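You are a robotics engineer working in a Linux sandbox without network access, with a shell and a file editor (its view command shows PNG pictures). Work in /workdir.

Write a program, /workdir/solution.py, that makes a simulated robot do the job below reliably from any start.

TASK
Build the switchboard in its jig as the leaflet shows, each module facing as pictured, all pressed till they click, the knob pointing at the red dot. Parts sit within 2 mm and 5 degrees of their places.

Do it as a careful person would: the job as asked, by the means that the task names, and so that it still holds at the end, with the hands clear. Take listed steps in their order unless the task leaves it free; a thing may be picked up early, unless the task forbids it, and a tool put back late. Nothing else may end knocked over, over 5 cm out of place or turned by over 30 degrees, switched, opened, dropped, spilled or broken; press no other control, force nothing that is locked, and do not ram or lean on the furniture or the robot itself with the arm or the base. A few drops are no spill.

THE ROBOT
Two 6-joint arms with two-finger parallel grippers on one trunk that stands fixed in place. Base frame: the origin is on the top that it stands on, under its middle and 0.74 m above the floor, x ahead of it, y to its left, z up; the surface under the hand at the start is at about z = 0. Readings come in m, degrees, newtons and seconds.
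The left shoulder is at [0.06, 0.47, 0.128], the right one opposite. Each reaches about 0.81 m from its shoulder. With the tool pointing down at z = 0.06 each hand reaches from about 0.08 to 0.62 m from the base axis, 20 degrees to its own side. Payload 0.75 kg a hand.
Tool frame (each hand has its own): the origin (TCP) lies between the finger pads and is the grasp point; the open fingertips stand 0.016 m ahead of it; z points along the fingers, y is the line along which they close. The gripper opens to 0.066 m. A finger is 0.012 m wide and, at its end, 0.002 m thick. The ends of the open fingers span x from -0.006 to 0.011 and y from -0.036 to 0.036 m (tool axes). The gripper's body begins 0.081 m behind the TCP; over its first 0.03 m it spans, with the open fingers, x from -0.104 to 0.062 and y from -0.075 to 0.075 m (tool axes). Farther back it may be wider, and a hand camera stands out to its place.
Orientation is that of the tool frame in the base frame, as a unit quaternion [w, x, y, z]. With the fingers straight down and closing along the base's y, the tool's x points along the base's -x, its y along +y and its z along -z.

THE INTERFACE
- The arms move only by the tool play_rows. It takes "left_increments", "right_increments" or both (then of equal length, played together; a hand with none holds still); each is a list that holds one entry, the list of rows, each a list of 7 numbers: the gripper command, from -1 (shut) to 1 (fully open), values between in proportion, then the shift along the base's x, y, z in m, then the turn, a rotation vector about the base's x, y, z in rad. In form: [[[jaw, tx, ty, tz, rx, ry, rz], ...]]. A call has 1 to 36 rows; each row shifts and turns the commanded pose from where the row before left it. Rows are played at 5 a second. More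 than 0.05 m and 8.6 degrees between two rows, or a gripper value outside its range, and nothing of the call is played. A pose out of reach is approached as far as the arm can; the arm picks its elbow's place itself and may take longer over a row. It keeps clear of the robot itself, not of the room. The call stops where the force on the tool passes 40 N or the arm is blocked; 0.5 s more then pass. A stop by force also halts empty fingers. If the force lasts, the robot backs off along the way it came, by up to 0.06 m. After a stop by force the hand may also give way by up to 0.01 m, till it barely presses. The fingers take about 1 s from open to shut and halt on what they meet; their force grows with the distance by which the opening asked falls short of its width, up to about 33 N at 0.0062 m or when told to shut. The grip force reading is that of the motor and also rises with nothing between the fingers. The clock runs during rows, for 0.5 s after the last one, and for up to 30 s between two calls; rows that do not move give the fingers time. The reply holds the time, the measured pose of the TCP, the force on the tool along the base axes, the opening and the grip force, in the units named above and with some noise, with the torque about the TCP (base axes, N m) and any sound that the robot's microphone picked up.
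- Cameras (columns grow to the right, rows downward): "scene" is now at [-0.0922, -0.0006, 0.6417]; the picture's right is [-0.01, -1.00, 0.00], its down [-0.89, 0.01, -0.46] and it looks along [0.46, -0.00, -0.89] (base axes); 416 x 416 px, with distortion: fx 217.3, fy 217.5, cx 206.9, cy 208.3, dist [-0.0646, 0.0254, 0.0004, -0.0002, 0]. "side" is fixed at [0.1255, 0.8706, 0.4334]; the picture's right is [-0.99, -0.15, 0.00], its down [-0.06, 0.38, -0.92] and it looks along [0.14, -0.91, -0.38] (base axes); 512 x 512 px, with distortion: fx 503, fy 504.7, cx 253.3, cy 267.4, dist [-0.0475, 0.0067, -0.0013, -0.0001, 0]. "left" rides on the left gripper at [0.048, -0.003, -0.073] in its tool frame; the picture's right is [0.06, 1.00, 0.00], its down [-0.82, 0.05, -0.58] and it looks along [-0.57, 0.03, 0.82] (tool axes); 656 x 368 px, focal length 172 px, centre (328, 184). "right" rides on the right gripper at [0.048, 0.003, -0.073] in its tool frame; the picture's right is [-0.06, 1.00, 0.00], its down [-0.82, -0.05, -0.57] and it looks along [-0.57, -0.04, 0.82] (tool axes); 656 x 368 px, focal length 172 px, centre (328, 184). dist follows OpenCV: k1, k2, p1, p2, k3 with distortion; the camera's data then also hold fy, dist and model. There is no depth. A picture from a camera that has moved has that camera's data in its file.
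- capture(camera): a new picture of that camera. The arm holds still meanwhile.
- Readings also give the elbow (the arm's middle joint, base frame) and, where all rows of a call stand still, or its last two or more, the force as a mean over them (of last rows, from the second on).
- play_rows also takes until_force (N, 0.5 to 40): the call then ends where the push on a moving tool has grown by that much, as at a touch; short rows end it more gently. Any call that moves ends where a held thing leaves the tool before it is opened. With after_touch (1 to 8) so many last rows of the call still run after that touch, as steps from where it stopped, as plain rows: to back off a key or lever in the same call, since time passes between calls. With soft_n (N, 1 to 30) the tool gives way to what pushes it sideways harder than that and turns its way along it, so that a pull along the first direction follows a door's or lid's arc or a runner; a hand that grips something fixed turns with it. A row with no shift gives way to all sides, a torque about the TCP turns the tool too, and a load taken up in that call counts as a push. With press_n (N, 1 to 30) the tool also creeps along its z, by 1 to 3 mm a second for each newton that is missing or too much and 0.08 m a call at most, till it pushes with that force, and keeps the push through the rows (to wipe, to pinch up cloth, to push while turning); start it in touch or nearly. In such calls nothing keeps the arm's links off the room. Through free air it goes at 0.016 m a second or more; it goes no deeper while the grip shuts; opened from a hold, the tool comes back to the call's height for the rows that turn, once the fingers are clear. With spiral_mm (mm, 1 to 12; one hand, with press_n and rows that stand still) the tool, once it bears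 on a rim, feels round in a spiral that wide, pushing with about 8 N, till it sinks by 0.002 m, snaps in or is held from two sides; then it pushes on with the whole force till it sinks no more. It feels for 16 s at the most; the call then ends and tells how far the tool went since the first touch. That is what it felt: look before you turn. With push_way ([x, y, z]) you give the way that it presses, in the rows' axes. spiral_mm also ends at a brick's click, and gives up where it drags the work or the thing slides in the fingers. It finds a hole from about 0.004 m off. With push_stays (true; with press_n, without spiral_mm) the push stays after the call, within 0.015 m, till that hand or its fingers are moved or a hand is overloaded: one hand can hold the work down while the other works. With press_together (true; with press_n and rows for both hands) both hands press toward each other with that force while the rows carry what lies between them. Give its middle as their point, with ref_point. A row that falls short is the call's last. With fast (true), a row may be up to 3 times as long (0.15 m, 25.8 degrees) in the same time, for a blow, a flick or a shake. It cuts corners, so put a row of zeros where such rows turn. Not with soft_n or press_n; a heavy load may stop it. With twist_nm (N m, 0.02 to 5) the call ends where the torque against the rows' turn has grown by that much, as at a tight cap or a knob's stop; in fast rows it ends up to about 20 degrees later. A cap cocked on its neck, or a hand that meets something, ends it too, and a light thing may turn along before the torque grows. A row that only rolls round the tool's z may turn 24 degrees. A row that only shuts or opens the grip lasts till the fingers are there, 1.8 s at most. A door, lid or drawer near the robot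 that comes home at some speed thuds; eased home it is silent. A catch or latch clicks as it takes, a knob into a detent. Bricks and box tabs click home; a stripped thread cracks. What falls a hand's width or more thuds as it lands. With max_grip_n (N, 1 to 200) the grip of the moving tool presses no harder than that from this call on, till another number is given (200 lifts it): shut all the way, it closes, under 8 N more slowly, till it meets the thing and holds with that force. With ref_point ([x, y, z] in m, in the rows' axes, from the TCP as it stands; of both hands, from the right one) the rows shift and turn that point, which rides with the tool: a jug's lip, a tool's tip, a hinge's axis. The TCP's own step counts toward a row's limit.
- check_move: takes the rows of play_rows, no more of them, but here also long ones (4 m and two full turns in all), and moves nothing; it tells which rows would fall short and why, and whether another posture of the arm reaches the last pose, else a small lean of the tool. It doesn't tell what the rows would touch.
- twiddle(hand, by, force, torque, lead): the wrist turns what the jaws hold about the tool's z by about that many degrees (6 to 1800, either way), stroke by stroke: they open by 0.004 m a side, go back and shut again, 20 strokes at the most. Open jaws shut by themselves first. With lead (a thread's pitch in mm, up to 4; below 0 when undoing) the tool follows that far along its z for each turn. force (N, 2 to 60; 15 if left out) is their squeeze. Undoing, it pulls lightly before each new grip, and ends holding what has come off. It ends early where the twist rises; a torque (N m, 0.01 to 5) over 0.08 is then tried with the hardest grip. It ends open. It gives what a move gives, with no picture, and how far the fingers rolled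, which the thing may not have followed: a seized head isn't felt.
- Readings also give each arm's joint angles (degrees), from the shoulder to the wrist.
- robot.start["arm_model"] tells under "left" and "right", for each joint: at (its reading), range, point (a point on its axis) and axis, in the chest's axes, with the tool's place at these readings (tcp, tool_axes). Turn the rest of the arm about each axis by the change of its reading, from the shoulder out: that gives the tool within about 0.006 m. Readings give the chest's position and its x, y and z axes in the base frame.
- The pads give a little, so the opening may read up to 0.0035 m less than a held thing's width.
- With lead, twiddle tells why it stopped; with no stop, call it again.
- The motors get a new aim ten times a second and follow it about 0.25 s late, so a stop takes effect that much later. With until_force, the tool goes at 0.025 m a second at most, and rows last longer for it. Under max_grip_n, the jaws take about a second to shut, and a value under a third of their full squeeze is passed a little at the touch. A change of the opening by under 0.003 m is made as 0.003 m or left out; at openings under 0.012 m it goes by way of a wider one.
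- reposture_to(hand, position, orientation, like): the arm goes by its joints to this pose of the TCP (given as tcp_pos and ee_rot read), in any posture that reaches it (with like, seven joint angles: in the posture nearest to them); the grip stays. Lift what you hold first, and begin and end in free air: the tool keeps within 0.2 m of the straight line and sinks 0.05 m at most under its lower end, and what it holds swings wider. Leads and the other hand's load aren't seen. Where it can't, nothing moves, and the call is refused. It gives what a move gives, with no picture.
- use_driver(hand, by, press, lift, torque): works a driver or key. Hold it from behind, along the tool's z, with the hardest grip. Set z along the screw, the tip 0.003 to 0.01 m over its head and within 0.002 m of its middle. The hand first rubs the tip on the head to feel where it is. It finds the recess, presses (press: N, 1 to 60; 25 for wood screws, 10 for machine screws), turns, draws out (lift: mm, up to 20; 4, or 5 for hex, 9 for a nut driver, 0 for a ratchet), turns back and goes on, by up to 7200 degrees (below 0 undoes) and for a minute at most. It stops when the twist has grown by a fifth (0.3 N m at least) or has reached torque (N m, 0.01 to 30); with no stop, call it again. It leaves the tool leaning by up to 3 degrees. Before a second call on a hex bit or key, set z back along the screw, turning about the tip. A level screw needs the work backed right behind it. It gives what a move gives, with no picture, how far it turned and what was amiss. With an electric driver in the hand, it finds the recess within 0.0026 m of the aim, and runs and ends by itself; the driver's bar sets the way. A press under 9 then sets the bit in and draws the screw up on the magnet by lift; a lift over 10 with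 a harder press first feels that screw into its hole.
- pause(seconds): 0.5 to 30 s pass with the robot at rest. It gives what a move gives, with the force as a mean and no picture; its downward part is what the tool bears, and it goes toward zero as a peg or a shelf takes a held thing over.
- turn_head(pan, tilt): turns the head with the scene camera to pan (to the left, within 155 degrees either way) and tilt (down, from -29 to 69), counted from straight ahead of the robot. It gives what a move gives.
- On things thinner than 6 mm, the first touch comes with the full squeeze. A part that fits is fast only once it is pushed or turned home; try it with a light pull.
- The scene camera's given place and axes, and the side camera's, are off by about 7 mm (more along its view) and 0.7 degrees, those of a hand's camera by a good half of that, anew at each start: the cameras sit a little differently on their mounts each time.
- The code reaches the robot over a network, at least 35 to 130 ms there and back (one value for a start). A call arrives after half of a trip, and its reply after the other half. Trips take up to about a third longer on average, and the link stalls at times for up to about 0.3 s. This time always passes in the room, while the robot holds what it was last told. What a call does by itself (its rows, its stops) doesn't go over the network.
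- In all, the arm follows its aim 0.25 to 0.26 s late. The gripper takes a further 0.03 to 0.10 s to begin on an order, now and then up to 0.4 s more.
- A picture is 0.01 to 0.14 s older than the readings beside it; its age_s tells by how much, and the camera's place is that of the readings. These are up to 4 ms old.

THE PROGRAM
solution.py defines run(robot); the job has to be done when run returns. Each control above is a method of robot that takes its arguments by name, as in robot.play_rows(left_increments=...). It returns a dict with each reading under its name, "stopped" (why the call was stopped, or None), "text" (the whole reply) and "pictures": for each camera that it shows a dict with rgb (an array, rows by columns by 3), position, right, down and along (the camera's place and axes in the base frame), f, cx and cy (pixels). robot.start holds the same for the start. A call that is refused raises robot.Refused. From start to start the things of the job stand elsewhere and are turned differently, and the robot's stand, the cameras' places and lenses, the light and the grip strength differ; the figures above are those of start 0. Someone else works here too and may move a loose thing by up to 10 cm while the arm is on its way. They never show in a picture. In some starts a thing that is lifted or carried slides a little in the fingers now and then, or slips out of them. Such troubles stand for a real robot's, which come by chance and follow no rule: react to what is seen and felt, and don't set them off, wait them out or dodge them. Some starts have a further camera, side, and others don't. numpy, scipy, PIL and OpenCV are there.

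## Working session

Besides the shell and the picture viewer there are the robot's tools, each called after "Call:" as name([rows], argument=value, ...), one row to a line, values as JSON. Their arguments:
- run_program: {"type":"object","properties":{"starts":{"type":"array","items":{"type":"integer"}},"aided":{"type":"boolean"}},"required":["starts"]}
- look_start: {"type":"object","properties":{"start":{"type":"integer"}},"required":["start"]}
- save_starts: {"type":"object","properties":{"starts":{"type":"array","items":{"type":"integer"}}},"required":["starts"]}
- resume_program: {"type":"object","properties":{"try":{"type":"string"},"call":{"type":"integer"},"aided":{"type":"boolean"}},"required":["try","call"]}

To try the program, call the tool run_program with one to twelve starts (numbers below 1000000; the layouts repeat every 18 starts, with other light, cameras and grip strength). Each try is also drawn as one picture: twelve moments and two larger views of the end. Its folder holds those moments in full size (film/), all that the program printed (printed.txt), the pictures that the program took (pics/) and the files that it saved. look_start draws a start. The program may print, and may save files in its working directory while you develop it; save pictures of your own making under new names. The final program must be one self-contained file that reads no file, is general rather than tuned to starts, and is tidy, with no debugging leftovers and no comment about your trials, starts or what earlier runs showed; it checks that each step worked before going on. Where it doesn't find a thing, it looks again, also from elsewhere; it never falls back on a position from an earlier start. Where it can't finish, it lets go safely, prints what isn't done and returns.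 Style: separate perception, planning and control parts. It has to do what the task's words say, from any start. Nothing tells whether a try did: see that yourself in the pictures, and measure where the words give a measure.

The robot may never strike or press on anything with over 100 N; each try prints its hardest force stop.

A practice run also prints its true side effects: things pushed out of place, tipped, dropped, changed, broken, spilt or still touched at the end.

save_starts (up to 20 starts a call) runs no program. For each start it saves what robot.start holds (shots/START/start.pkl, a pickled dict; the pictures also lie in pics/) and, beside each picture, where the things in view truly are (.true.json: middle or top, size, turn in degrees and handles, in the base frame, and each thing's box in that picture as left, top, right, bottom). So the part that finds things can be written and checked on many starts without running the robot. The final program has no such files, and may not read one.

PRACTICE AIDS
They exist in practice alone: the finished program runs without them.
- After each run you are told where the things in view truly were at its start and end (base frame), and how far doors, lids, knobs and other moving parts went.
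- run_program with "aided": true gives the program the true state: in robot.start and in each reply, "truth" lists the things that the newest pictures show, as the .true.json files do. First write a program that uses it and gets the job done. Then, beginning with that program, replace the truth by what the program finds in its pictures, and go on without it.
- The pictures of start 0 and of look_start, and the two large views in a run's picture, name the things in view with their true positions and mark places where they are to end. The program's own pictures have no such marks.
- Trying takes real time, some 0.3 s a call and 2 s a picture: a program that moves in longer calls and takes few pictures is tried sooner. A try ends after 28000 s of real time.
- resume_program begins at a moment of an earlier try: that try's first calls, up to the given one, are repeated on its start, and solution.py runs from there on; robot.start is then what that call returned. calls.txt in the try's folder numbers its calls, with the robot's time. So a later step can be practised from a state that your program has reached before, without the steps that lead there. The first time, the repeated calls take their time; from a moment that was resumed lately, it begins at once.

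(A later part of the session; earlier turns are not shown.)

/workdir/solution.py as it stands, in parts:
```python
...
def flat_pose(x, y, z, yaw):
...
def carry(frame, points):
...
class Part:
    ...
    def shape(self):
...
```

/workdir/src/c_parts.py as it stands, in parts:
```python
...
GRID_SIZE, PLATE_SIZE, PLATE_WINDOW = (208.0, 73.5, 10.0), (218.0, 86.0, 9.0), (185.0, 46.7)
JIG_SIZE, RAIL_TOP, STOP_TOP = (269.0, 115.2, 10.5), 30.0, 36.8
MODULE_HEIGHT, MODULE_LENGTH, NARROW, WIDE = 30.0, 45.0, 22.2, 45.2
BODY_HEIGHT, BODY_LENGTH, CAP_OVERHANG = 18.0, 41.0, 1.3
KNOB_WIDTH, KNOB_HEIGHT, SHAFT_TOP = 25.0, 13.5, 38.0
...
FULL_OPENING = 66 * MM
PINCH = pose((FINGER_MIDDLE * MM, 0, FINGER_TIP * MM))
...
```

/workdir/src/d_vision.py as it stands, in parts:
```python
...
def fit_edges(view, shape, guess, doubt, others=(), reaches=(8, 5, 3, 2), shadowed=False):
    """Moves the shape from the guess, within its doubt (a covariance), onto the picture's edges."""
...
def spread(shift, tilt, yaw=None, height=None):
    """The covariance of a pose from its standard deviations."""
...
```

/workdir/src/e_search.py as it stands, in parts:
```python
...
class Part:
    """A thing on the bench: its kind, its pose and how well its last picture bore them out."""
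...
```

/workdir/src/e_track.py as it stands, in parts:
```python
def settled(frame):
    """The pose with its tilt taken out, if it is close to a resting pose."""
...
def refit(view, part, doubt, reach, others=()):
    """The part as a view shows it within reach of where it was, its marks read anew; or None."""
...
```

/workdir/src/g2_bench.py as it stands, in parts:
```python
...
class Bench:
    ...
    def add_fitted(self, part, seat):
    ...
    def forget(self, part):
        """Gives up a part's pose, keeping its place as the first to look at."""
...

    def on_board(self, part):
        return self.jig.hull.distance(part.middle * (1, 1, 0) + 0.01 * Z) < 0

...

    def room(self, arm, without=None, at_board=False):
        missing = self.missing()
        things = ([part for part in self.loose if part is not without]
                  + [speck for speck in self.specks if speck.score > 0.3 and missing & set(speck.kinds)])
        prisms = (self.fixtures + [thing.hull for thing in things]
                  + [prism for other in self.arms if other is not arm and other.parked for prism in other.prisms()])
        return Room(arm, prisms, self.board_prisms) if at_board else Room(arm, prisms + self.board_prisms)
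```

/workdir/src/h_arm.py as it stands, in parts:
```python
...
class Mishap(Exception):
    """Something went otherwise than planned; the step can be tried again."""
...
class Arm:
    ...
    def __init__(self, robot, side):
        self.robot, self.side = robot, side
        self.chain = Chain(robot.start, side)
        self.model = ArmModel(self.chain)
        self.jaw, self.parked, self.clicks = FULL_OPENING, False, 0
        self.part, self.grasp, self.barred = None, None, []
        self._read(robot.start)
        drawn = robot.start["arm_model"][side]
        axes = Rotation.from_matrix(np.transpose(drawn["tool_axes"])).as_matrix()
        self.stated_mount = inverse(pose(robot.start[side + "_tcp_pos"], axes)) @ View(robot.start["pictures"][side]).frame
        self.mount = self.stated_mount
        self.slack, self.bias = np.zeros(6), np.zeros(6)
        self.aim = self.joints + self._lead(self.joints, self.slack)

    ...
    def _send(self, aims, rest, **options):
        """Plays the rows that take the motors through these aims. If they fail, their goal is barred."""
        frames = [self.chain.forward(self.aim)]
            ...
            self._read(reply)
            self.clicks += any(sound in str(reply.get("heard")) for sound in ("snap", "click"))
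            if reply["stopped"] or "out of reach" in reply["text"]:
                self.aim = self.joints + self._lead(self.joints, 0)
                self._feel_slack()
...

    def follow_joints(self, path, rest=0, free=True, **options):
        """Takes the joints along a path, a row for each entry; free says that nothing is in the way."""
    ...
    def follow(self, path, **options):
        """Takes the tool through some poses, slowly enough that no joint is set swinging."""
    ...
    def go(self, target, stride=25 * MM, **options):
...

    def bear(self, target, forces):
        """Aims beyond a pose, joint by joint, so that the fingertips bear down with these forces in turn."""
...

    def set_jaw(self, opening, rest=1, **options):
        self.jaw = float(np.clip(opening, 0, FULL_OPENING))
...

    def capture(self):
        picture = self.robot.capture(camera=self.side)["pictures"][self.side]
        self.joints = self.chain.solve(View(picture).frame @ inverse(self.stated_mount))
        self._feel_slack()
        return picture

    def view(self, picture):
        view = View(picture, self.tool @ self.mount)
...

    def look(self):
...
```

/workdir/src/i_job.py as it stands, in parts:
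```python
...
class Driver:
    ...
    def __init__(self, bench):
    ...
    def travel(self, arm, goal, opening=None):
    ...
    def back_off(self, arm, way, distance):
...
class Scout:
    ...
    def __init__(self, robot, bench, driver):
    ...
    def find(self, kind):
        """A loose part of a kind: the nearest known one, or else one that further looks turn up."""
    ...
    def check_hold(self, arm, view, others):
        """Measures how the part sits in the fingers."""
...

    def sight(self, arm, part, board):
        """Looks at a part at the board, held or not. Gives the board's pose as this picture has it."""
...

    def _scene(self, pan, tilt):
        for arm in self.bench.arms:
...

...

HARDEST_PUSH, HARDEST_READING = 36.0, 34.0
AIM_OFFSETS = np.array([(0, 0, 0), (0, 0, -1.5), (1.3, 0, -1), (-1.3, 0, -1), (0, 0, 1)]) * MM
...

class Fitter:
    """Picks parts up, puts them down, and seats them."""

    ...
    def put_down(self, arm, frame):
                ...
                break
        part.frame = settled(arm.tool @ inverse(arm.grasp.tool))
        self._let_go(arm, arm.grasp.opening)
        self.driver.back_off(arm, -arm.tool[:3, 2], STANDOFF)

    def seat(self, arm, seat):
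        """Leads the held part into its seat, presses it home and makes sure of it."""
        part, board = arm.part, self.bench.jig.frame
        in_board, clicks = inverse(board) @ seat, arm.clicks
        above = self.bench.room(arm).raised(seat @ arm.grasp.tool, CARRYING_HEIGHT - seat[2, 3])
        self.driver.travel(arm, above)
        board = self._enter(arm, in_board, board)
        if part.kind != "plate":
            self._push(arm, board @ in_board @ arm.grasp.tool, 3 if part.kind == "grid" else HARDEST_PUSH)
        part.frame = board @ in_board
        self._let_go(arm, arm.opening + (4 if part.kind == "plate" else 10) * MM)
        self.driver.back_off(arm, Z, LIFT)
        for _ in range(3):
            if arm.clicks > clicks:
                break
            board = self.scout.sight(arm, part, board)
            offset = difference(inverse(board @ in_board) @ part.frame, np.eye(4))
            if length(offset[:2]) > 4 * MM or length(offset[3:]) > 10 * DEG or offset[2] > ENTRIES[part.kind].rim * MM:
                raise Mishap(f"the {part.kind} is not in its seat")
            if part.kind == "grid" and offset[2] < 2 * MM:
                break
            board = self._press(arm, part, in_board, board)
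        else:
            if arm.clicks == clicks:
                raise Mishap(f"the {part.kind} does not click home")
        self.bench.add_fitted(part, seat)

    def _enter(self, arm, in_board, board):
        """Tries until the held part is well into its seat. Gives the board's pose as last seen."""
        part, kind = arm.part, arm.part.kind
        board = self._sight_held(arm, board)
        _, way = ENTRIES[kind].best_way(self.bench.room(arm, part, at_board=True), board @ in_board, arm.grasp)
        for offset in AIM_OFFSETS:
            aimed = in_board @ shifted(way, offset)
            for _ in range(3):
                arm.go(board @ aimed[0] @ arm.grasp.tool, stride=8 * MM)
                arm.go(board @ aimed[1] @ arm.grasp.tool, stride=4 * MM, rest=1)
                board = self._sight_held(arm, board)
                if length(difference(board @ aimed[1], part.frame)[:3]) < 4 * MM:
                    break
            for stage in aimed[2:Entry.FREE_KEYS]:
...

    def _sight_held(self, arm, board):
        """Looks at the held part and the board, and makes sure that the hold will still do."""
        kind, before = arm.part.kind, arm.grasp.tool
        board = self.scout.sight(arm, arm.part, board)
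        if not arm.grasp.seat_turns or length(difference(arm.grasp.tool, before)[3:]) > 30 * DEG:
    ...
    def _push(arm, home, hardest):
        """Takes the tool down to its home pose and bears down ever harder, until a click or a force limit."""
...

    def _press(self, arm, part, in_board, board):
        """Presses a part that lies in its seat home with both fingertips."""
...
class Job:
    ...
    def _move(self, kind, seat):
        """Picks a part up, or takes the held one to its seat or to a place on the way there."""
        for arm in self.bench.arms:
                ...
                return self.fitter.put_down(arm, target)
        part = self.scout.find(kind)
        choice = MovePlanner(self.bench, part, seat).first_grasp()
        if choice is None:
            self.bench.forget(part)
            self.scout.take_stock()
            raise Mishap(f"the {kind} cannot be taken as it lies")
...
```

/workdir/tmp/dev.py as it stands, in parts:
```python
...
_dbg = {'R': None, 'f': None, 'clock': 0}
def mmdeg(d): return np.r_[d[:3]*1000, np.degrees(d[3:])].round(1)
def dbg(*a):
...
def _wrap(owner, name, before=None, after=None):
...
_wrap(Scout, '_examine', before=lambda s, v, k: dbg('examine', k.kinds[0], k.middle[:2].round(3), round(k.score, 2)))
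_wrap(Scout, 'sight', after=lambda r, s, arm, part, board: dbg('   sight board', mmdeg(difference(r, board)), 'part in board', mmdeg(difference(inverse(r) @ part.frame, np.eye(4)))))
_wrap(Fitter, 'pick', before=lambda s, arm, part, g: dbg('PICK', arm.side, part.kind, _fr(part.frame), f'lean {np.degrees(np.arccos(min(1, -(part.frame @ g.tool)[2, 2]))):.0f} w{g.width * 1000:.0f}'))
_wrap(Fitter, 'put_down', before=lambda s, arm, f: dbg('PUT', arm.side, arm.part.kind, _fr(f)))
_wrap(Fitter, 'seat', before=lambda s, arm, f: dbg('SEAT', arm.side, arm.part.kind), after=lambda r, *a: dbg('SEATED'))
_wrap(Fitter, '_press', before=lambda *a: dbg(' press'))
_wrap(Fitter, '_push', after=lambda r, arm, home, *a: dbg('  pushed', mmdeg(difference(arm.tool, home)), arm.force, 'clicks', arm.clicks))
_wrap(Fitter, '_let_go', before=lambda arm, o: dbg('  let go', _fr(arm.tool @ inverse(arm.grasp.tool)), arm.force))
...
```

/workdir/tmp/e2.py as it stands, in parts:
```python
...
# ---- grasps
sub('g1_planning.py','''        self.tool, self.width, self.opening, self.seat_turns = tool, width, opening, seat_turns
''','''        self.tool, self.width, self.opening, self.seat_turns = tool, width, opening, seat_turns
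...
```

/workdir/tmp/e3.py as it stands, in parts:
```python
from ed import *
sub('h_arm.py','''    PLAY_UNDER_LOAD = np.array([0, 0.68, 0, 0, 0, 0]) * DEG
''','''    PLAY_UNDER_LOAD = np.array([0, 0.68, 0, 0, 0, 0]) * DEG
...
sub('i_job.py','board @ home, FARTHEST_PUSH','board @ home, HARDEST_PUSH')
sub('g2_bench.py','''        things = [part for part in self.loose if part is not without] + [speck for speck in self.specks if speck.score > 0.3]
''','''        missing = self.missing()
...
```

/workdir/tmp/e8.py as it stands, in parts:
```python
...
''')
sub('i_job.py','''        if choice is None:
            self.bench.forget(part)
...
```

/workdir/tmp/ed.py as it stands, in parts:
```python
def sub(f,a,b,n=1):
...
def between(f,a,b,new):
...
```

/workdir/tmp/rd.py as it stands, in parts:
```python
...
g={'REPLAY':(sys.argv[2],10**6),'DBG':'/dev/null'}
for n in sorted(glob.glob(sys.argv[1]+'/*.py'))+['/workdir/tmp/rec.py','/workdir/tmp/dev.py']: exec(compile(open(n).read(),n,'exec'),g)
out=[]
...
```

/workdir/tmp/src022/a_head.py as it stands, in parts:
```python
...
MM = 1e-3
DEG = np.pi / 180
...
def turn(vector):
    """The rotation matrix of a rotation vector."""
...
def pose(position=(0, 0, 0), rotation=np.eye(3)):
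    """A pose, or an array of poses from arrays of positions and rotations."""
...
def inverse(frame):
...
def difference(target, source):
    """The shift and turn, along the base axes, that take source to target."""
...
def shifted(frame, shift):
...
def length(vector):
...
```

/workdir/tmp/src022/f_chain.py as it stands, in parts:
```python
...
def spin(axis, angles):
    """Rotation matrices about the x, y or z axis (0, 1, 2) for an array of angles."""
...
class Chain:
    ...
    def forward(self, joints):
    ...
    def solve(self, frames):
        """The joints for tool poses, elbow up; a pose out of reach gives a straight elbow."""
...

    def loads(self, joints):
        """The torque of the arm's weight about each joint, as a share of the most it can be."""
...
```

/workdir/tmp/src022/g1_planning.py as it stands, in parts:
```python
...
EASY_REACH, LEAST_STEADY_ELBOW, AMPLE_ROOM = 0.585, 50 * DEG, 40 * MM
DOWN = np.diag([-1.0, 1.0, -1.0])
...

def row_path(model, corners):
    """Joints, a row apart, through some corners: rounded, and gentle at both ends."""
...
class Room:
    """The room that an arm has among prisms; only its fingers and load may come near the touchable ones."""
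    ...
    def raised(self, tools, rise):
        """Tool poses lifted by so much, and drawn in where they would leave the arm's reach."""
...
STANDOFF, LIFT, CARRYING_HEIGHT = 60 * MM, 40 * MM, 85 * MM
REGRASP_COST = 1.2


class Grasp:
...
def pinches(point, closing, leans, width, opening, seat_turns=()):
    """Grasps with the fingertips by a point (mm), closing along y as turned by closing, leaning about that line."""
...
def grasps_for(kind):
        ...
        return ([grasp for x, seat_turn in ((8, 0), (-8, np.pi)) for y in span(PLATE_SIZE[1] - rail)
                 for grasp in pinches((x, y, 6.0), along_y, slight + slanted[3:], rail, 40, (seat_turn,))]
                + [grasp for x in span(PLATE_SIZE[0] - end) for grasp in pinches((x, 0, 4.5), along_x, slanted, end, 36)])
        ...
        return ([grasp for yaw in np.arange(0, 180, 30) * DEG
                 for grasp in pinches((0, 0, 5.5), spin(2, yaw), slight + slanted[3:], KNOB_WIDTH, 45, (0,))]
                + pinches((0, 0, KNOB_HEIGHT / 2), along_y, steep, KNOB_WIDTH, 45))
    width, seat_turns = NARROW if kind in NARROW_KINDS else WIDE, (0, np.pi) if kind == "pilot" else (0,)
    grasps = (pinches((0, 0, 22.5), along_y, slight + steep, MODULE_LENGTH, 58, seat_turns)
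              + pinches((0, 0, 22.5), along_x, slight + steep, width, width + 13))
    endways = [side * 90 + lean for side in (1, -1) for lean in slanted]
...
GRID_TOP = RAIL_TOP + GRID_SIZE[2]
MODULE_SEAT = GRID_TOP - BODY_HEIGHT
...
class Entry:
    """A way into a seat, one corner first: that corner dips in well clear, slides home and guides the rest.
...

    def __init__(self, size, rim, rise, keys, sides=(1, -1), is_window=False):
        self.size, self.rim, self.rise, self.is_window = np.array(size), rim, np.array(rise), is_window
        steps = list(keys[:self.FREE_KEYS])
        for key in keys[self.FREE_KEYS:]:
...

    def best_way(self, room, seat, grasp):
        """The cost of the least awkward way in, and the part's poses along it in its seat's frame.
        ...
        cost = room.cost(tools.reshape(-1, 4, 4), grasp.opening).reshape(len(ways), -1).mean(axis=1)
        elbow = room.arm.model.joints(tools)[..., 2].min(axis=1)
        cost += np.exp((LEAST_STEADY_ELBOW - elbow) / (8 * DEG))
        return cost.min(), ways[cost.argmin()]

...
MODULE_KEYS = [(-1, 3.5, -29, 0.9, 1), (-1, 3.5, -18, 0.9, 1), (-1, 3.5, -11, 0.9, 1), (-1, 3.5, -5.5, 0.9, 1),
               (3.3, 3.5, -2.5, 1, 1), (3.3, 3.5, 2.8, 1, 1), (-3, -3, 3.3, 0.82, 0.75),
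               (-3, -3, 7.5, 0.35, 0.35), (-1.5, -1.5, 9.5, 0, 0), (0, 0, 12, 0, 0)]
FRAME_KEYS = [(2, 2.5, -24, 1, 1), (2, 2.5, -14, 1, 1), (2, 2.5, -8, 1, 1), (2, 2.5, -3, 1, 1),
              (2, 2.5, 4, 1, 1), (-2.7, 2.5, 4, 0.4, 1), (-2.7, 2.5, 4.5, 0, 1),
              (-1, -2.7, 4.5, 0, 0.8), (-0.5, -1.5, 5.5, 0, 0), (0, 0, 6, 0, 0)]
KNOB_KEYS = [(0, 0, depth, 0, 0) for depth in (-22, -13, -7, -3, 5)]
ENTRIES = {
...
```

```bash
cd /workdir && cp -r src tmp/src024 && cat tmp/ed.py && cat > tmp/e9.py <<'E'
from ed import *
# ---- arm
sub('h_arm.py','''        self.jaw, self.parked, self.clicks = FULL_OPENING, False, 0
''','''        self.jaw, self.parked = FULL_OPENING, False
        self.clicks, self.pops = 0, 0
''')
sub('h_arm.py','''            self.clicks += any(sound in str(reply.get("heard")) for sound in ("snap", "click"))
''','''            heard = str(reply.get("heard"))
            self.clicks += max(heard.count("snap"), heard.count("click"))
            self.pops += heard.count("pop")
''')
between('h_arm.py','    def bear(self','    def set_jaw','''    def nudge(self, target):
        """Takes the fingertips a short way by shoulder and wrist, since the other joints' play leads them astray."""
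        moving, matched = [1, 3, 4, 5], [0, 1, 2, 5]
        wanted = difference(target @ PINCH, self.tool @ PINCH)[matched]
        joints = self.joints.copy()
        joints[moving] += np.linalg.solve(self.chain.tip_slopes(joints)[moving][:, matched].T, wanted)
        self.follow_joints([joints], free=False)

    def bear(self, target, forces):
        """Aims beyond a pose, joint by joint, so that the fingertips bear down with these forces in turn."""
        joints = self.model.joints(target)
        levers = -self.chain.tip_slopes(joints)[:, 2]
        self.follow_joints(joints + np.outer(forces, levers * self.GIVE_PER_TORQUE), free=False)

''')
between('h_arm.py','    def capture(self','    def view(','''    def capture(self):
        return self.robot.capture(camera=self.side)["pictures"][self.side]

''')
sub('f_chain.py','''    def loads(self, joints):''','''    def tip_slopes(self, joints):
        """How the fingertips shift and turn with each joint."""
        return difference(self.forward(joints + 1e-5 * np.eye(6)) @ PINCH, self.forward(joints) @ PINCH) / 1e-5

    def loads(self, joints):''')
# ---- planning
sub('g1_planning.py','pinches((x, y, 6.0), along_y','pinches((x, y, 6.8), along_y')
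sub('g1_planning.py','pinches((0, 0, 5.5), spin(2, yaw)','pinches((0, 0, 7.0), spin(2, yaw)')
sub('g1_planning.py','''    grasps = (pinches((0, 0, 22.5), along_y, slight + steep, MODULE_LENGTH, 58, seat_turns)
''','''    grasps = (pinches((0, 0, 24.5), along_y, slight, MODULE_LENGTH, 58, seat_turns)
              + pinches((0, 0, 22.5), along_y, steep, MODULE_LENGTH, 58)
''')
sub('g1_planning.py','''    def __init__(self, size, rim, rise, keys, sides=(1, -1), is_window=False):
        self.size, self.rim, self.rise, self.is_window = np.array(size), rim, np.array(rise), is_window
''','''    def __init__(self, size, rim, least_depth, rise, keys, sides=(1, -1), is_window=False):
        self.size, self.rim, self.rise, self.is_window = np.array(size), rim, np.array(rise), is_window
        self.least_depth = least_depth
''')
sub('g1_planning.py','''    def best_way(self, room''','''    def has_entered(self, frame):
        """Whether a part at this pose in its seat's frame is in line with the seat and under its rim."""
        offset = difference(frame, np.eye(4))
        return length(offset[:2]) < 3.5 * MM and length(offset[3:]) < 10 * DEG and offset[2] < (self.rim - self.least_depth) * MM

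    def best_way(self, room''')
between('g1_planning.py','KNOB_KEYS =','XXXXEND','') if False else None
s=open('/workdir/src/g1_planning.py').read()
s=s[:s.index('KNOB_KEYS =')]+'''KNOB_KEYS = [(0, 0, depth, 0, 0) for depth in (-22, -13, -9, -6, 5)]
ENTRIES = {
    "grid": Entry(GRID_SIZE[:2], STOP_TOP - RAIL_TOP, 2.0, (7, 8), FRAME_KEYS),
    "plate": Entry(PLATE_WINDOW, MODULE_SEAT + MODULE_HEIGHT - GRID_TOP, 1.0, (7, 7), FRAME_KEYS, is_window=True),
    "knob": Entry((5.6, 5.6), SHAFT_TOP - MODULE_HEIGHT - 0.5, 2.3, (0, 0), KNOB_KEYS, is_window=True),
    **{kind: Entry((width - 2 * CAP_OVERHANG, BODY_LENGTH), GRID_TOP - MODULE_SEAT, 8.0, (rise, 5), MODULE_KEYS, sides)
       for kind, width, rise, sides in (("pilot", NARROW, 3.5, (1, -1)), ("rocker", NARROW, 3.5, (1,)),
                                        ("regulator", WIDE, 5, (1,)), ("outlet", WIDE, 5, (1,)))},
}

# The opening of the fingertips that press a part home, and the height at which they meet it, in mm.
# A rocker is pressed over its pivot, where it does not rock.
PRESSES = {"grid": (56, GRID_SIZE[2]), "plate": (64, PLATE_SIZE[2]), "knob": (4, KNOB_HEIGHT), "pilot": (4, 32.2),
           "rocker": (4, 32.4), "regulator": (31, MODULE_HEIGHT), "outlet": (4, MODULE_HEIGHT)}


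def press_pose(rooms, kind, seat):
    """The arm, its tool pose and its opening for pressing a part home; None if no arm can."""
    opening, height = np.multiply(PRESSES[kind], MM)
    leans = np.repeat([0, 15, -15], 2) * DEG
    rotations = spin(1, leans) @ spin(2, np.tile([0, np.pi], 3)) @ DOWN
    lowest_corners = pose(np.outer(np.sign(rotations[:, 2, 0].round(3)), 4.9 * MM * X))
    tools = seat @ pose(height * Z, rotations) @ lowest_corners @ inverse(PINCH)
    best, best_cost = None, np.inf
    for room in rooms:
        joints = room.arm.model.joints(tools)
        cost = (room.cost(tools, opening) + room.cost(room.raised(tools, LIFT), opening) + unsteadiness(joints)
                + 2.3 * np.abs(leans) + 0.15 * np.abs(joints - room.arm.joints).max(axis=1) + 0.4 * room.arm.parked)
        if cost.min() < best_cost:
            best, best_cost = (room.arm, tools[cost.argmin()], opening), cost.min()
    return best
'''
open('/workdir/src/g1_planning.py','w').write(s)
sub('g1_planning.py','''        elbow = room.arm.model.joints(tools)[..., 2].min(axis=1)
        cost += np.exp((LEAST_STEADY_ELBOW - elbow) / (8 * DEG))
''','''        cost += unsteadiness(room.arm.model.joints(tools)).max(axis=1)
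''')
sub('g1_planning.py','''def row_path(model''','''def unsteadiness(joints):
    """The cost of doing fine work with a nearly straight elbow."""
    return np.exp((LEAST_STEADY_ELBOW - joints[..., 2]) / (8 * DEG))


def row_path(model''')
# ---- bench
sub('g2_bench.py','''    def on_board(self, part):''','''    def clicks_owed(self):
        """How many latches, of the fitted parts and of the next one, are not heard to hold. The grid has none."""
        return len(self.fitted) - sum(arm.clicks - arm.pops for arm in self.arms)

    def on_board(self, part):''')
# ---- scout
between('i_job.py','    def sight(self','    def _scene(','''    def sight(self, arm, board):
        """Looks at the board and at any held part. Gives the board's pose as this picture has it."""
        view = arm.look()
        if arm.part:
            self.check_hold(arm, view, [(self.bench.board_shape, board)])
        return self._fit_board(view, board, arm.part)

    def sight_laid(self, arm, part, board):
        """Looks at the board and at a part that lies on it. Gives the board's pose as this picture has it."""
        view = arm.look()
        board = self._fit_board(view, board, None)
        as_seen = board @ inverse(self.bench.jig.frame)
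        seen = refit(view, Part(part.kind, as_seen @ part.frame), spread(1 * MM, 1.5 * DEG, height=4 * MM), 7 * MM,
                     [(self.bench.board_shape, board)])
        if seen is None:
            self.bench.forget(part)
            raise Mishap(f"the {part.kind} is not seen on the board")
        part.kind, part.frame = seen.kind, inverse(as_seen) @ seen.frame
        return board

    def _fit_board(self, view, board, held):
        as_seen = board @ inverse(self.bench.jig.frame)
        others = [part.solid if part is held else (part.shape, as_seen @ part.frame)
                  for part in self.bench.loose if part is held or self.bench.on_board(part)]
        fit = fit_edges(view, self.bench.board_shape, board, spread(4 * MM, 1 * DEG), others, (9, 6, 4, 2))
        if fit.agreement < 0.5:
            raise Mishap("the board is not seen clearly")
        return fit.frame

''')
# ---- fitter
between('i_job.py','HARDEST_PUSH, HARDEST_READING','class Fitter','''HARDEST_PUSH, HARDEST_READING = 30.0, 29.0
AIM_OFFSETS = np.array([(0, 0, 0), (0, 0, -1.5), (1.2, 0, -1), (-1.2, 0, -1), (0, 1.2, 0), (0, -1.2, 0)]) * MM


''')
sub('i_job.py','''        part.frame = settled(arm.tool @ inverse(arm.grasp.tool))
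        self._let_go(arm, arm.grasp.opening)
''','''        part.frame = settled(arm.tool @ inverse(arm.grasp.tool))
        arm.follow([arm.tool], free=False)
        self._let_go(arm, arm.grasp.opening)
''')
between('i_job.py','    def seat(self','    def _sight_held','''    def seat(self, arm, seat):
        """Leads the held part into its seat and pushes it home, as far as the fingers can go with it."""
        part, board = arm.part, self.bench.jig.frame
        in_board = inverse(board) @ seat
        self.driver.travel(arm, self.bench.room(arm).raised(seat @ arm.grasp.tool, CARRYING_HEIGHT - seat[2, 3]))
        board = self._enter(arm, in_board, board)
        if part.kind != "plate":
            self._push(arm, board @ in_board @ arm.grasp.tool, 3 if part.kind == "grid" else HARDEST_PUSH)
        part.frame = seat
        self._let_go(arm, arm.opening + (4 if part.kind == "plate" else 10) * MM)
        self.driver.back_off(arm, Z, LIFT)
        if part.kind == "grid" or self.bench.clicks_owed() > 0:
            self.scout.sight_laid(arm, part, board)

    def secure(self, part, seat):
        """Makes sure that a part that lies in its seat is home, and that all parts before it still are."""
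        earlier = sorted(self.bench.fitted[1:], key=lambda other: length(other.middle - part.middle), reverse=part.kind == "plate")
        if part.kind == "grid" and part.frame[2, 3] > seat[2, 3] + 2 * MM:
            self.scout.sight_laid(*self._press(part.kind, seat, part))
            return
        for others, owed in ((earlier, 1), ([part, part] + earlier, 0)):
            for other in others:
                if self.bench.clicks_owed() > owed:
                    self._press(other.kind, seat if other is part else other.frame, part)
        if self.bench.clicks_owed() > 0:
            raise Mishap(f"the {part.kind} does not click home")
        self.bench.add_fitted(part, seat)

    def _enter(self, arm, in_board, board):
        """Tries until the held part is well into its seat. Gives the board's pose as last seen."""
        part, entry = arm.part, ENTRIES[arm.part.kind]
        board = self._sight_held(arm, board)
        _, way = entry.best_way(self.bench.room(arm, part, at_board=True), board @ in_board, arm.grasp)
        for offset in AIM_OFFSETS:
            aimed = in_board @ shifted(way, offset)
            for _ in range(3):
                arm.go(board @ aimed[0] @ arm.grasp.tool, stride=8 * MM)
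                arm.go(board @ aimed[1] @ arm.grasp.tool, stride=4 * MM, rest=1)
                board = self._sight_held(arm, board)
                if length(difference(board @ aimed[1], part.frame)[:3]) < 4 * MM:
                    break
            tools = board @ aimed @ arm.grasp.tool
            if part.kind == "knob":
                for tool in tools[2:]:
                    arm.nudge(tool)
            else:
                for tool in tools[2:Entry.FREE_KEYS]:
                    arm.go(tool, stride=2.5 * MM)
                arm.follow(tools[Entry.FREE_KEYS:], rest=1, free=False)
            board = self._sight_held(arm, board)
            if entry.has_entered(inverse(board @ in_board) @ part.frame):
                return board
            arm.go(shifted(arm.tool, (way[1] - way[-1])[2, 3] * Z), stride=4 * MM)
        raise Mishap(f"the {part.kind} does not enter its seat")

''')
sub('i_job.py','board = self.scout.sight(arm, arm.part, board)','board = self.scout.sight(arm, board)')
between('i_job.py','    def _press(self','# =====','''    def _press(self, kind, seat, newest):
        """Presses what lies in a seat with the fingertips. Gives the arm, the newest part and the board's pose."""
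        press = press_pose([self.bench.room(arm, newest, at_board=True) for arm in self.bench.arms], kind, seat)
        if press is None:
            raise Mishap(f"the {kind} cannot be reached")
        arm, home, opening = press
        self.driver.travel(arm, self.bench.room(arm).raised(home, LIFT), opening)
        arm.go(shifted(home, 24 * MM * Z), stride=8 * MM, rest=2)
        board = self.scout.sight(arm, self.bench.jig.frame)
        home = board @ inverse(self.bench.jig.frame) @ home
        arm.go(shifted(home, 10 * MM * Z), stride=5 * MM)
        self._push(arm, home, HARDEST_PUSH)
        self.driver.back_off(arm, Z, LIFT)
        return arm, newest, board

    @staticmethod
    def _let_go(arm, opening):
        arm.part, arm.grasp = None, None
        arm.set_jaw(opening)


''')
sub('i_job.py','''        part = self.scout.find(kind)
        choice =''','''        part = self.scout.find(kind)
        for turned in seat @ pose(rotation=spin(2, SEAT_TURNS.get(kind, (0,)))):
            if ENTRIES[kind].has_entered(inverse(turned) @ part.frame):
                return self.fitter.secure(part, turned)
        choice =''')
sub('g1_planning.py','''REGRASP_COST = 1.2
''','''REGRASP_COST = 1.2
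SEAT_TURNS = {"pilot": (0, np.pi), "plate": (0, np.pi)}
''')
sub('g1_planning.py','(0, np.pi) if kind == "pilot" else (0,)','SEAT_TURNS.get(kind, (0,))')
E
cd tmp && python3 e9.py && cd .. && sed -n '/def seat/,/^MOST_MOVES/p' src/i_job.py | head -130
```

```text
def sub(f,a,b,n=1):
    f='/workdir/src/'+f if '/' not in f else f
    s=open(f).read(); assert s.count(a)>=1,(f,a); assert n==0 or s.count(a)==1,('many',f,a); open(f,'w').write(s.replace(a,b))
def between(f,a,b,new):
    f='/workdir/src/'+f if '/' not in f else f
    s=open(f).read(); i=s.index(a); j=s.index(b,i+len(a)) if b else len(s); open(f,'w').write(s[:i]+new+s[j:])
    def seat(self, arm, seat):
        """Leads the held part into its seat and pushes it home, as far as the fingers can go with it."""
        part, board = arm.part, self.bench.jig.frame
        in_board = inverse(board) @ seat
        self.driver.travel(arm, self.bench.room(arm).raised(seat @ arm.grasp.tool, CARRYING_HEIGHT - seat[2, 3]))
        board = self._enter(arm, in_board, board)
        if part.kind != "plate":
            self._push(arm, board @ in_board @ arm.grasp.tool, 3 if part.kind == "grid" else HARDEST_PUSH)
        part.frame = seat
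        self._let_go(arm, arm.opening + (4 if part.kind == "plate" else 10) * MM)
        self.driver.back_off(arm, Z, LIFT)
        if part.kind == "grid" or self.bench.clicks_owed() > 0:
            self.scout.sight_laid(arm, part, board)

    def secure(self, part, seat):
        """Makes sure that a part that lies in its seat is home, and that all parts before it still are."""
        earlier = sorted(self.bench.fitted[1:], key=lambda other: length(other.middle - part.middle), reverse=part.kind == "plate")
        if part.kind == "grid" and part.frame[2, 3] > seat[2, 3] + 2 * MM:
            self.scout.sight_laid(*self._press(part.kind, seat, part))
            return
        for others, owed in ((earlier, 1), ([part, part] + earlier, 0)):
            for other in others:
                if self.bench.clicks_owed() > owed:
                    self._press(other.kind, seat if other is part else other.frame, part)
        if self.bench.clicks_owed() > 0:
            raise Mishap(f"the {part.kind} does not click home")
        self.bench.add_fitted(part, seat)

    def _enter(self, arm, in_board, board):
        """Tries until the held part is well into its seat. Gives the board's pose as last seen."""
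        part, entry = arm.part, ENTRIES[arm.part.kind]
        board = self._sight_held(arm, board)
        _, way = entry.best_way(self.bench.room(arm, part, at_board=True), board @ in_board, arm.grasp)
        for offset in AIM_OFFSETS:
            aimed = in_board @ shifted(way, offset)
            for _ in range(3):
                arm.go(board @ aimed[0] @ arm.grasp.tool, stride=8 * MM)
                arm.go(board @ aimed[1] @ arm.grasp.tool, stride=4 * MM, rest=1)
                board = self._sight_held(arm, board)
                if length(difference(board @ aimed[1], part.frame)[:3]) < 4 * MM:
                    break
            tools = board @ aimed @ arm.grasp.tool
            if part.kind == "knob":
                for tool in tools[2:]:
                    arm.nudge(tool)
            else:
                for tool in tools[2:Entry.FREE_KEYS]:
                    arm.go(tool, stride=2.5 * MM)
                arm.follow(tools[Entry.FREE_KEYS:], rest=1, free=False)
            board = self._sight_held(arm, board)
            if entry.has_entered(inverse(board @ in_board) @ part.frame):
                return board
            arm.go(shifted(arm.tool, (way[1] - way[-1])[2, 3] * Z), stride=4 * MM)
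        raise Mishap(f"the {part.kind} does not enter its seat")

    def _sight_held(self, arm, board):
        """Looks at the held part and the board, and makes sure that the hold will still do."""
        kind, before = arm.part.kind, arm.grasp.tool
        board = self.scout.sight(arm, board)
        if not arm.grasp.seat_turns or length(difference(arm.grasp.tool, before)[3:]) > 30 * DEG:
            raise Mishap(f"the {kind} is not held fit for seating")
        return board

    @staticmethod
    def _push(arm, home, hardest):
        """Takes the tool down to its home pose and bears down ever harder, until a click or a force limit."""
        clicks = arm.clicks
        if arm.tool[2, 3] > home[2, 3] + 3 * MM:
            arm.go(shifted(home, 1 * MM * Z), stride=2.5 * MM, free=False)
        for force in np.arange(3, hardest + 1, 3):
            if arm.clicks > clicks or arm.force[2] > HARDEST_READING:
                break
            arm.bear(home, [force - 1.5, force])

    def _press(self, kind, seat, newest):
        """Presses what lies in a seat with the fingertips. Gives the arm, the newest part and the board's pose."""
        press = press_pose([self.bench.room(arm, newest, at_board=True) for arm in self.bench.arms], kind, seat)
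        if press is None:
            raise Mishap(f"the {kind} cannot be reached")
        arm, home, opening = press
        self.driver.travel(arm, self.bench.room(arm).raised(home, LIFT), opening)
        arm.go(shifted(home, 24 * MM * Z), stride=8 * MM, rest=2)
        board = self.scout.sight(arm, self.bench.jig.frame)
        home = board @ inverse(self.bench.jig.frame) @ home
        arm.go(shifted(home, 10 * MM * Z), stride=5 * MM)
        self._push(arm, home, HARDEST_PUSH)
        self.driver.back_off(arm, Z, LIFT)
        return arm, newest, board

    @staticmethod
    def _let_go(arm, opening):
        arm.part, arm.grasp = None, None
        arm.set_jaw(opening)


# ======================================================================================
# The job
# ======================================================================================

MOST_MOVES, MOST_MISHAPS = 12, 8
```

```bash
cd /workdir && cat > tmp/e10.py <<'E'
from ed import *
between('i_job.py','    def secure(self','    def _enter','''    def secure(self, part, seat):
        """Makes sure that a part that lies in its seat is home, and that all parts before it still are."""
        earlier = sorted(self.bench.fitted[1:], key=lambda other: length(other.middle - part.middle), reverse=part.kind == "plate")
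        for others, owed in ((earlier, 1), ([part, part] + earlier, 0)):
            for other in others:
                if self.bench.clicks_owed() > owed:
                    arm = self._press(other.kind, seat if other is part else other.frame)
        if self.bench.clicks_owed() > 0:
            self.scout.sight_laid(arm, part, self.bench.jig.frame)
            raise Mishap(f"the {part.kind} does not click home")
        self.bench.add_fitted(part, seat)

''')
between('i_job.py','    @staticmethod\n    def _push','    @staticmethod\n    def _let_go','''    @staticmethod
    def _push(arm, home, hardest):
        """Takes the tool down to its home pose and bears down ever harder, until a click or a force limit."""
        clicks = arm.clicks
        try:
            if arm.tool[2, 3] > home[2, 3] + 3 * MM:
                arm.go(shifted(home, 1 * MM * Z), stride=2.5 * MM, free=False)
            for force in np.arange(3, hardest + 1, 3):
                if arm.clicks > clicks or arm.force[2] > HARDEST_READING:
                    break
                arm.bear(home, [force - 1.5, force])
        except Mishap:
            if arm.tool[2, 3] > home[2, 3] + 4 * MM:
                raise

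    def _press(self, kind, seat):
        """Presses the part in a seat with the fingertips. Gives the arm that did it."""
        press = press_pose([self.bench.room(arm, at_board=True) for arm in self.bench.arms], kind, seat)
        if press is None:
            raise Mishap(f"the {kind} cannot be reached")
        arm, home, opening = press
        self.driver.travel(arm, self.bench.room(arm).raised(home, LIFT), opening)
        arm.go(shifted(home, 24 * MM * Z), stride=8 * MM, rest=2)
        home = self.scout.sight(arm, self.bench.jig.frame) @ inverse(self.bench.jig.frame) @ home
        arm.go(shifted(home, 10 * MM * Z), stride=5 * MM)
        self._push(arm, home, HARDEST_PUSH)
        self.driver.back_off(arm, Z, LIFT)
        return arm

''')
between('i_job.py','''        part = self.scout.find(kind)
        for turned''','        choice =','''        for part, turn_angle in product(self.bench.loose, SEAT_TURNS.get(kind, (0,))):
            if part.kind == kind and lies_in(part, seat @ flat_pose(0, 0, 0, turn_angle)):
                return self.fitter.secure(part, seat @ flat_pose(0, 0, 0, turn_angle))
        part = self.scout.find(kind)
''')
sub('i_job.py','''        """Picks a part up, or takes the held one to its seat or to a place on the way there."""''','''        """Takes a held part to its seat or to a place on the way, or secures one in its seat, or picks one up."""''')
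between('i_job.py','''        part.kind, part.frame = seen.kind, inverse(as_seen) @ seen.frame''','    def _fit_board','''        part.kind, part.frame = seen.kind, inverse(as_seen) @ seen.frame

''')
sub('i_job.py','''Looks at the board and at a part that lies on it. Gives the board's pose as this picture has it.''','''Measures how a part lies on the board.''')
sub('g1_planning.py','''PRESSES = {"grid": (56, GRID_SIZE[2]), "plate": (64, PLATE_SIZE[2]), "knob": (4, KNOB_HEIGHT), "pilot": (4, 32.2),
           "rocker": (4, 32.4), "regulator": (31, MODULE_HEIGHT), "outlet": (4, MODULE_HEIGHT)}

''','''PRESSES = {"pilot": (4, 32.2), "rocker": (4, 32.4), "regulator": (31, MODULE_HEIGHT), "outlet": (4, MODULE_HEIGHT),
           "plate": (64, PLATE_SIZE[2]), "knob": (4, KNOB_HEIGHT)}


def lies_in(part, seat):
    """Whether a part that is not held has sunk into a seat with all its corners."""
    shifts = carry(inverse(seat) @ part.frame, part.shape.corners) - part.shape.corners
    return np.abs(shifts[:, :2]).max() < 4.5 * MM and shifts[:, 2].max() < 0.65 * ENTRIES[part.kind].rim * MM

''')
between('g2_bench.py','    def room(self',None,'''    def room(self, arm, without=None, at_board=False):
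        missing = self.missing()
        parts = [part for part in self.loose if part is not without]
        board = self.board_prisms + [part.hull for part in parts if self.on_board(part)]
        things = ([part for part in parts if not self.on_board(part)]
                  + [speck for speck in self.specks if speck.score > 0.3 and missing & set(speck.kinds)])
        prisms = (self.fixtures + [thing.hull for thing in things]
                  + [prism for other in self.arms if other is not arm and other.parked for prism in other.prisms()])
        return Room(arm, prisms, board) if at_board else Room(arm, prisms + board)
''')
D='/workdir/tmp/dev.py'
sub(D,'''_wrap(Scout, 'sight', after=lambda r, s, arm, part, board: dbg('   sight board', mmdeg(difference(r, board)), 'part in board', mmdeg(difference(inverse(r) @ part.frame, np.eye(4)))))''',
'''_wrap(Scout, 'sight', after=lambda r, s, arm, board: dbg('   sight board', mmdeg(difference(r, board)), *(('part in board', mmdeg(difference(inverse(r) @ arm.part.frame, np.eye(4)))) if arm.part else ())))
_wrap(Scout, 'sight_laid', after=lambda r, s, arm, part, board: dbg('   laid in board', mmdeg(difference(inverse(s.bench.jig.frame) @ part.frame, np.eye(4)))))
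_wrap(Fitter, 'secure', after=lambda r, s, part, seat: dbg('SECURED', part.kind))
def _after_nudge(r, arm, target): dbg('      step nudge err', mmdeg(difference(inverse(_dbg['board']) @ arm.tool @ PINCH, inverse(_dbg['board']) @ target @ PINCH)), arm.force)
_wrap(Arm, 'nudge', after=_after_nudge)''')
sub(D,''', after=lambda r, *a: dbg('SEATED'))''',')')
sub(D,'''_wrap(Fitter, '_press', before=lambda *a: dbg(' press'))''','''_wrap(Fitter, '_press', before=lambda s, kind, seat: dbg(' PRESS', kind, 'owed', s.bench.clicks_owed()))''')
sub(D,'''arm.force, 'clicks', arm.clicks))''','''arm.force, 'clicks', arm.clicks, 'pops', arm.pops))''')
E
cd tmp && python3 e10.py && cd .. && ./b.sh && python3 -m pyflakes solution.py 2>/dev/null | head; cat tmp/p1.py | head -70
```

```text
import sys,time; sys.path.insert(0,'/workdir/tmp')
from c1 import *
class Fake:
    def __init__(s,st): s.start=st
def world(s,rng,jit=0):
    st=pickle.load(open(f'shots/{s}/start.pkl','rb')); v=View(st['pictures']['scene'])
    B=Bench([Arm(Fake(st),sd) for sd in ('left','right')])
    jig=find_large(v,'jig',(.28,0,0),.35); B.set_jig(jig,find_leaflet(v,jig.frame)); B.places=TopView(v,[]).table_places(.03)
    E=[]
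    for t in truths(s):
        if KIND.get(t['name']) in('grid','plate'): E.append(find_large(v,KIND[t['name']],(.25,0,0),.55).frame[:2,3]-t['centre'][:2])
    E=np.mean(E,0)
    for t in truths(s):
        t['centre'][:2]+=E
        if t['name'] in KIND:
            k=KIND[t['name']]; rest='upright' if t['tilt']<40 else rng.choice(['left side','right side'])
            B.loose.append(Part(k,resting(k,rest,np.r_[t['centre'][:2],0],np.array([t['yaw']*DEG+jit*rng.uniform(0,7)]))[0]))
    for a in B.arms: park(a)
    return B
def park(a): a.joints=a.model.joints(pose(a.chain.shoulder*(1,1,0)+(.25,0,.26),DOWN)); a.parked=True
def drive(B,a,goal,opening,part=None,g=None):
    for o in B.arms:
        if o is not a: park(o)
    a.parked=False
    p=B.room(a,part).route(goal,opening,None if part is None else part_balls(part.shape,inverse(g.tool)))
    a.joints=a.model.joints(goal)
    return 'NOROUTE' if p is None else len(p)
if __name__=='__main__':
  for s in map(int,sys.argv[2:]):
    rng=np.random.default_rng(s+int(sys.argv[1])*100); B=world(s,rng,int(sys.argv[1])>0); t0=time.time(); out=f'{s} jig {B.jig.frame[:2,3]} cal {[len(calibration_poses(B.room(a),B.jig.frame)) for a in B.arms]} looks {sum(look_pose([B.room(a) for a in B.arms],p.middle*(1,1,0)) is not None for p in B.loose)}:'
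    for kind,x,z in STEPS:
        seat=B.jig.frame@pose((x*MM,0,z*MM)); part=min((p for p in B.loose if p.kind==kind),key=lambda p:length(p.middle-B.jig.middle)); out+=f' | {kind[:3]}'
        for n in range(5):
            c=MovePlanner(B,part,seat).first_grasp()
            if c is None: out+=' NOGRASP'; break
            a,g=c; r1=drive(B,a,part.frame@g.tool@pose(-STANDOFF*Z),g.opening); a.joints=a.model.joints(B.room(a).raised(part.frame@g.tool,LIFT))
            lean=np.degrees(np.arccos(min(1,-(part.frame@g.tool)[2,2])))
            T=MovePlanner(B,part,seat).destination(a,g)
            if T is None: out+=' NODEST'; break
            fin=np.allclose(T[:3,3],seat[:3,3])
            r2=drive(B,a,B.room(a).raised(T@g.tool,CARRYING_HEIGHT-T[2,3] if fin else LIFT),g.width,part,g); part.frame=T
            out+=f' {a.side[0]}{lean:.0f}({r1},{r2})'
            if fin: break
            a.joints=a.model.joints(T@g.tool@pose(-STANDOFF*Z))
        B.add_fitted(part,seat)
    print(out,f'{time.time()-t0:.0f}s',flush=True)
```

```bash
cd /workdir && (timeout 500 python3 tmp/p1.py 0 2 7 14 > tmp/o1 2>&1 &  timeout 500 python3 tmp/p1.py 0 5 8 15 > tmp/o2 2>&1; wait); cat tmp/o1 tmp/o2
```

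```text
2 jig [ 0.24  0.07] cal [6, 6] looks 7: | gri l35(30,13) l0(16,11) | pil r5(9,34) l32(18,30) l0(11,8) | roc r39(27,41) l0(15,26) | roc r5(11,26) l32(18,30) l0(29,28) | roc r39(11,24) l0(16,28) | reg r15(11,12) | out r0(8,7) | pla l0(12,15) | kno l0(12,30) 17s
7 jig [ 0.3  -0.08] cal [6, 6] looks 8: | gri l0(10,6) r15(19,11) | pil r3(12,18) r32(8,28) r0(11,26) | roc r21(28,19) l32(16,28) r0(15,28) | roc r5(12,27) r32(39,30) r0(29,28) | roc NOGRASP | reg r0(11,10) | out r0(13,16) | pla l20(22,16) r0(15,9) | kno r0(15,29) 27s
14 jig [ 0.16 -0.  ] cal [2, 2] looks 7: | gri r15(17,17) | pil l32(12,19) r15(16,8) | roc l21(16,12) r47(19,25) r15(10,20) | roc l47(20,31) r15(15,27) | roc NOGRASP | reg NOGRASP | out l15(13,26) | pla NOGRASP | kno l35(19,10) l15(15,17) 18s
5 jig [ 0.29  0.07] cal [6, 6] looks 9: | gri l0(13,5) l0(5,11) | pil l3(25,36) l47(29,27) l0(27,6) | roc l25(23,29) l0(30,23) | roc r21(16,18) l47(17,25) l0(27,8) | roc r5(13,21) r39(16,24) l0(15,7) | reg r15(12,12) | out r0(8,8) | pla l0(16,30) | kno l15(8,8) 23s
8 jig [ 0.23 -0.07] cal [5, 6] looks 6: | gri l20(27,13) r0(26,27) | pil NOGRASP | roc r32(12,20) r0(11,9) | roc r43(13,14) r32(16,18) r0(11,9) | roc r39(27,31) r0(9,9) | reg r0(17,17) | out r0(14,16) | pla l15(9,16) | kno r0(21,11) 15s
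15 jig [ 0.35 -0.09] cal [6, 7] looks 9: | gri l0(14,6) r15(18,37) | pil r25(18,17) r15(15,27) | roc r21(7,16) r39(15,27) r15(27,8) | roc r25(19,23) r0(29,12) | roc r21(13,22) r32(15,22) r0(29,22) | reg r0(14,13) | out r0(14,15) | pla l20(15,17) r0(15,9) | kno r0(16,18) 19s
```

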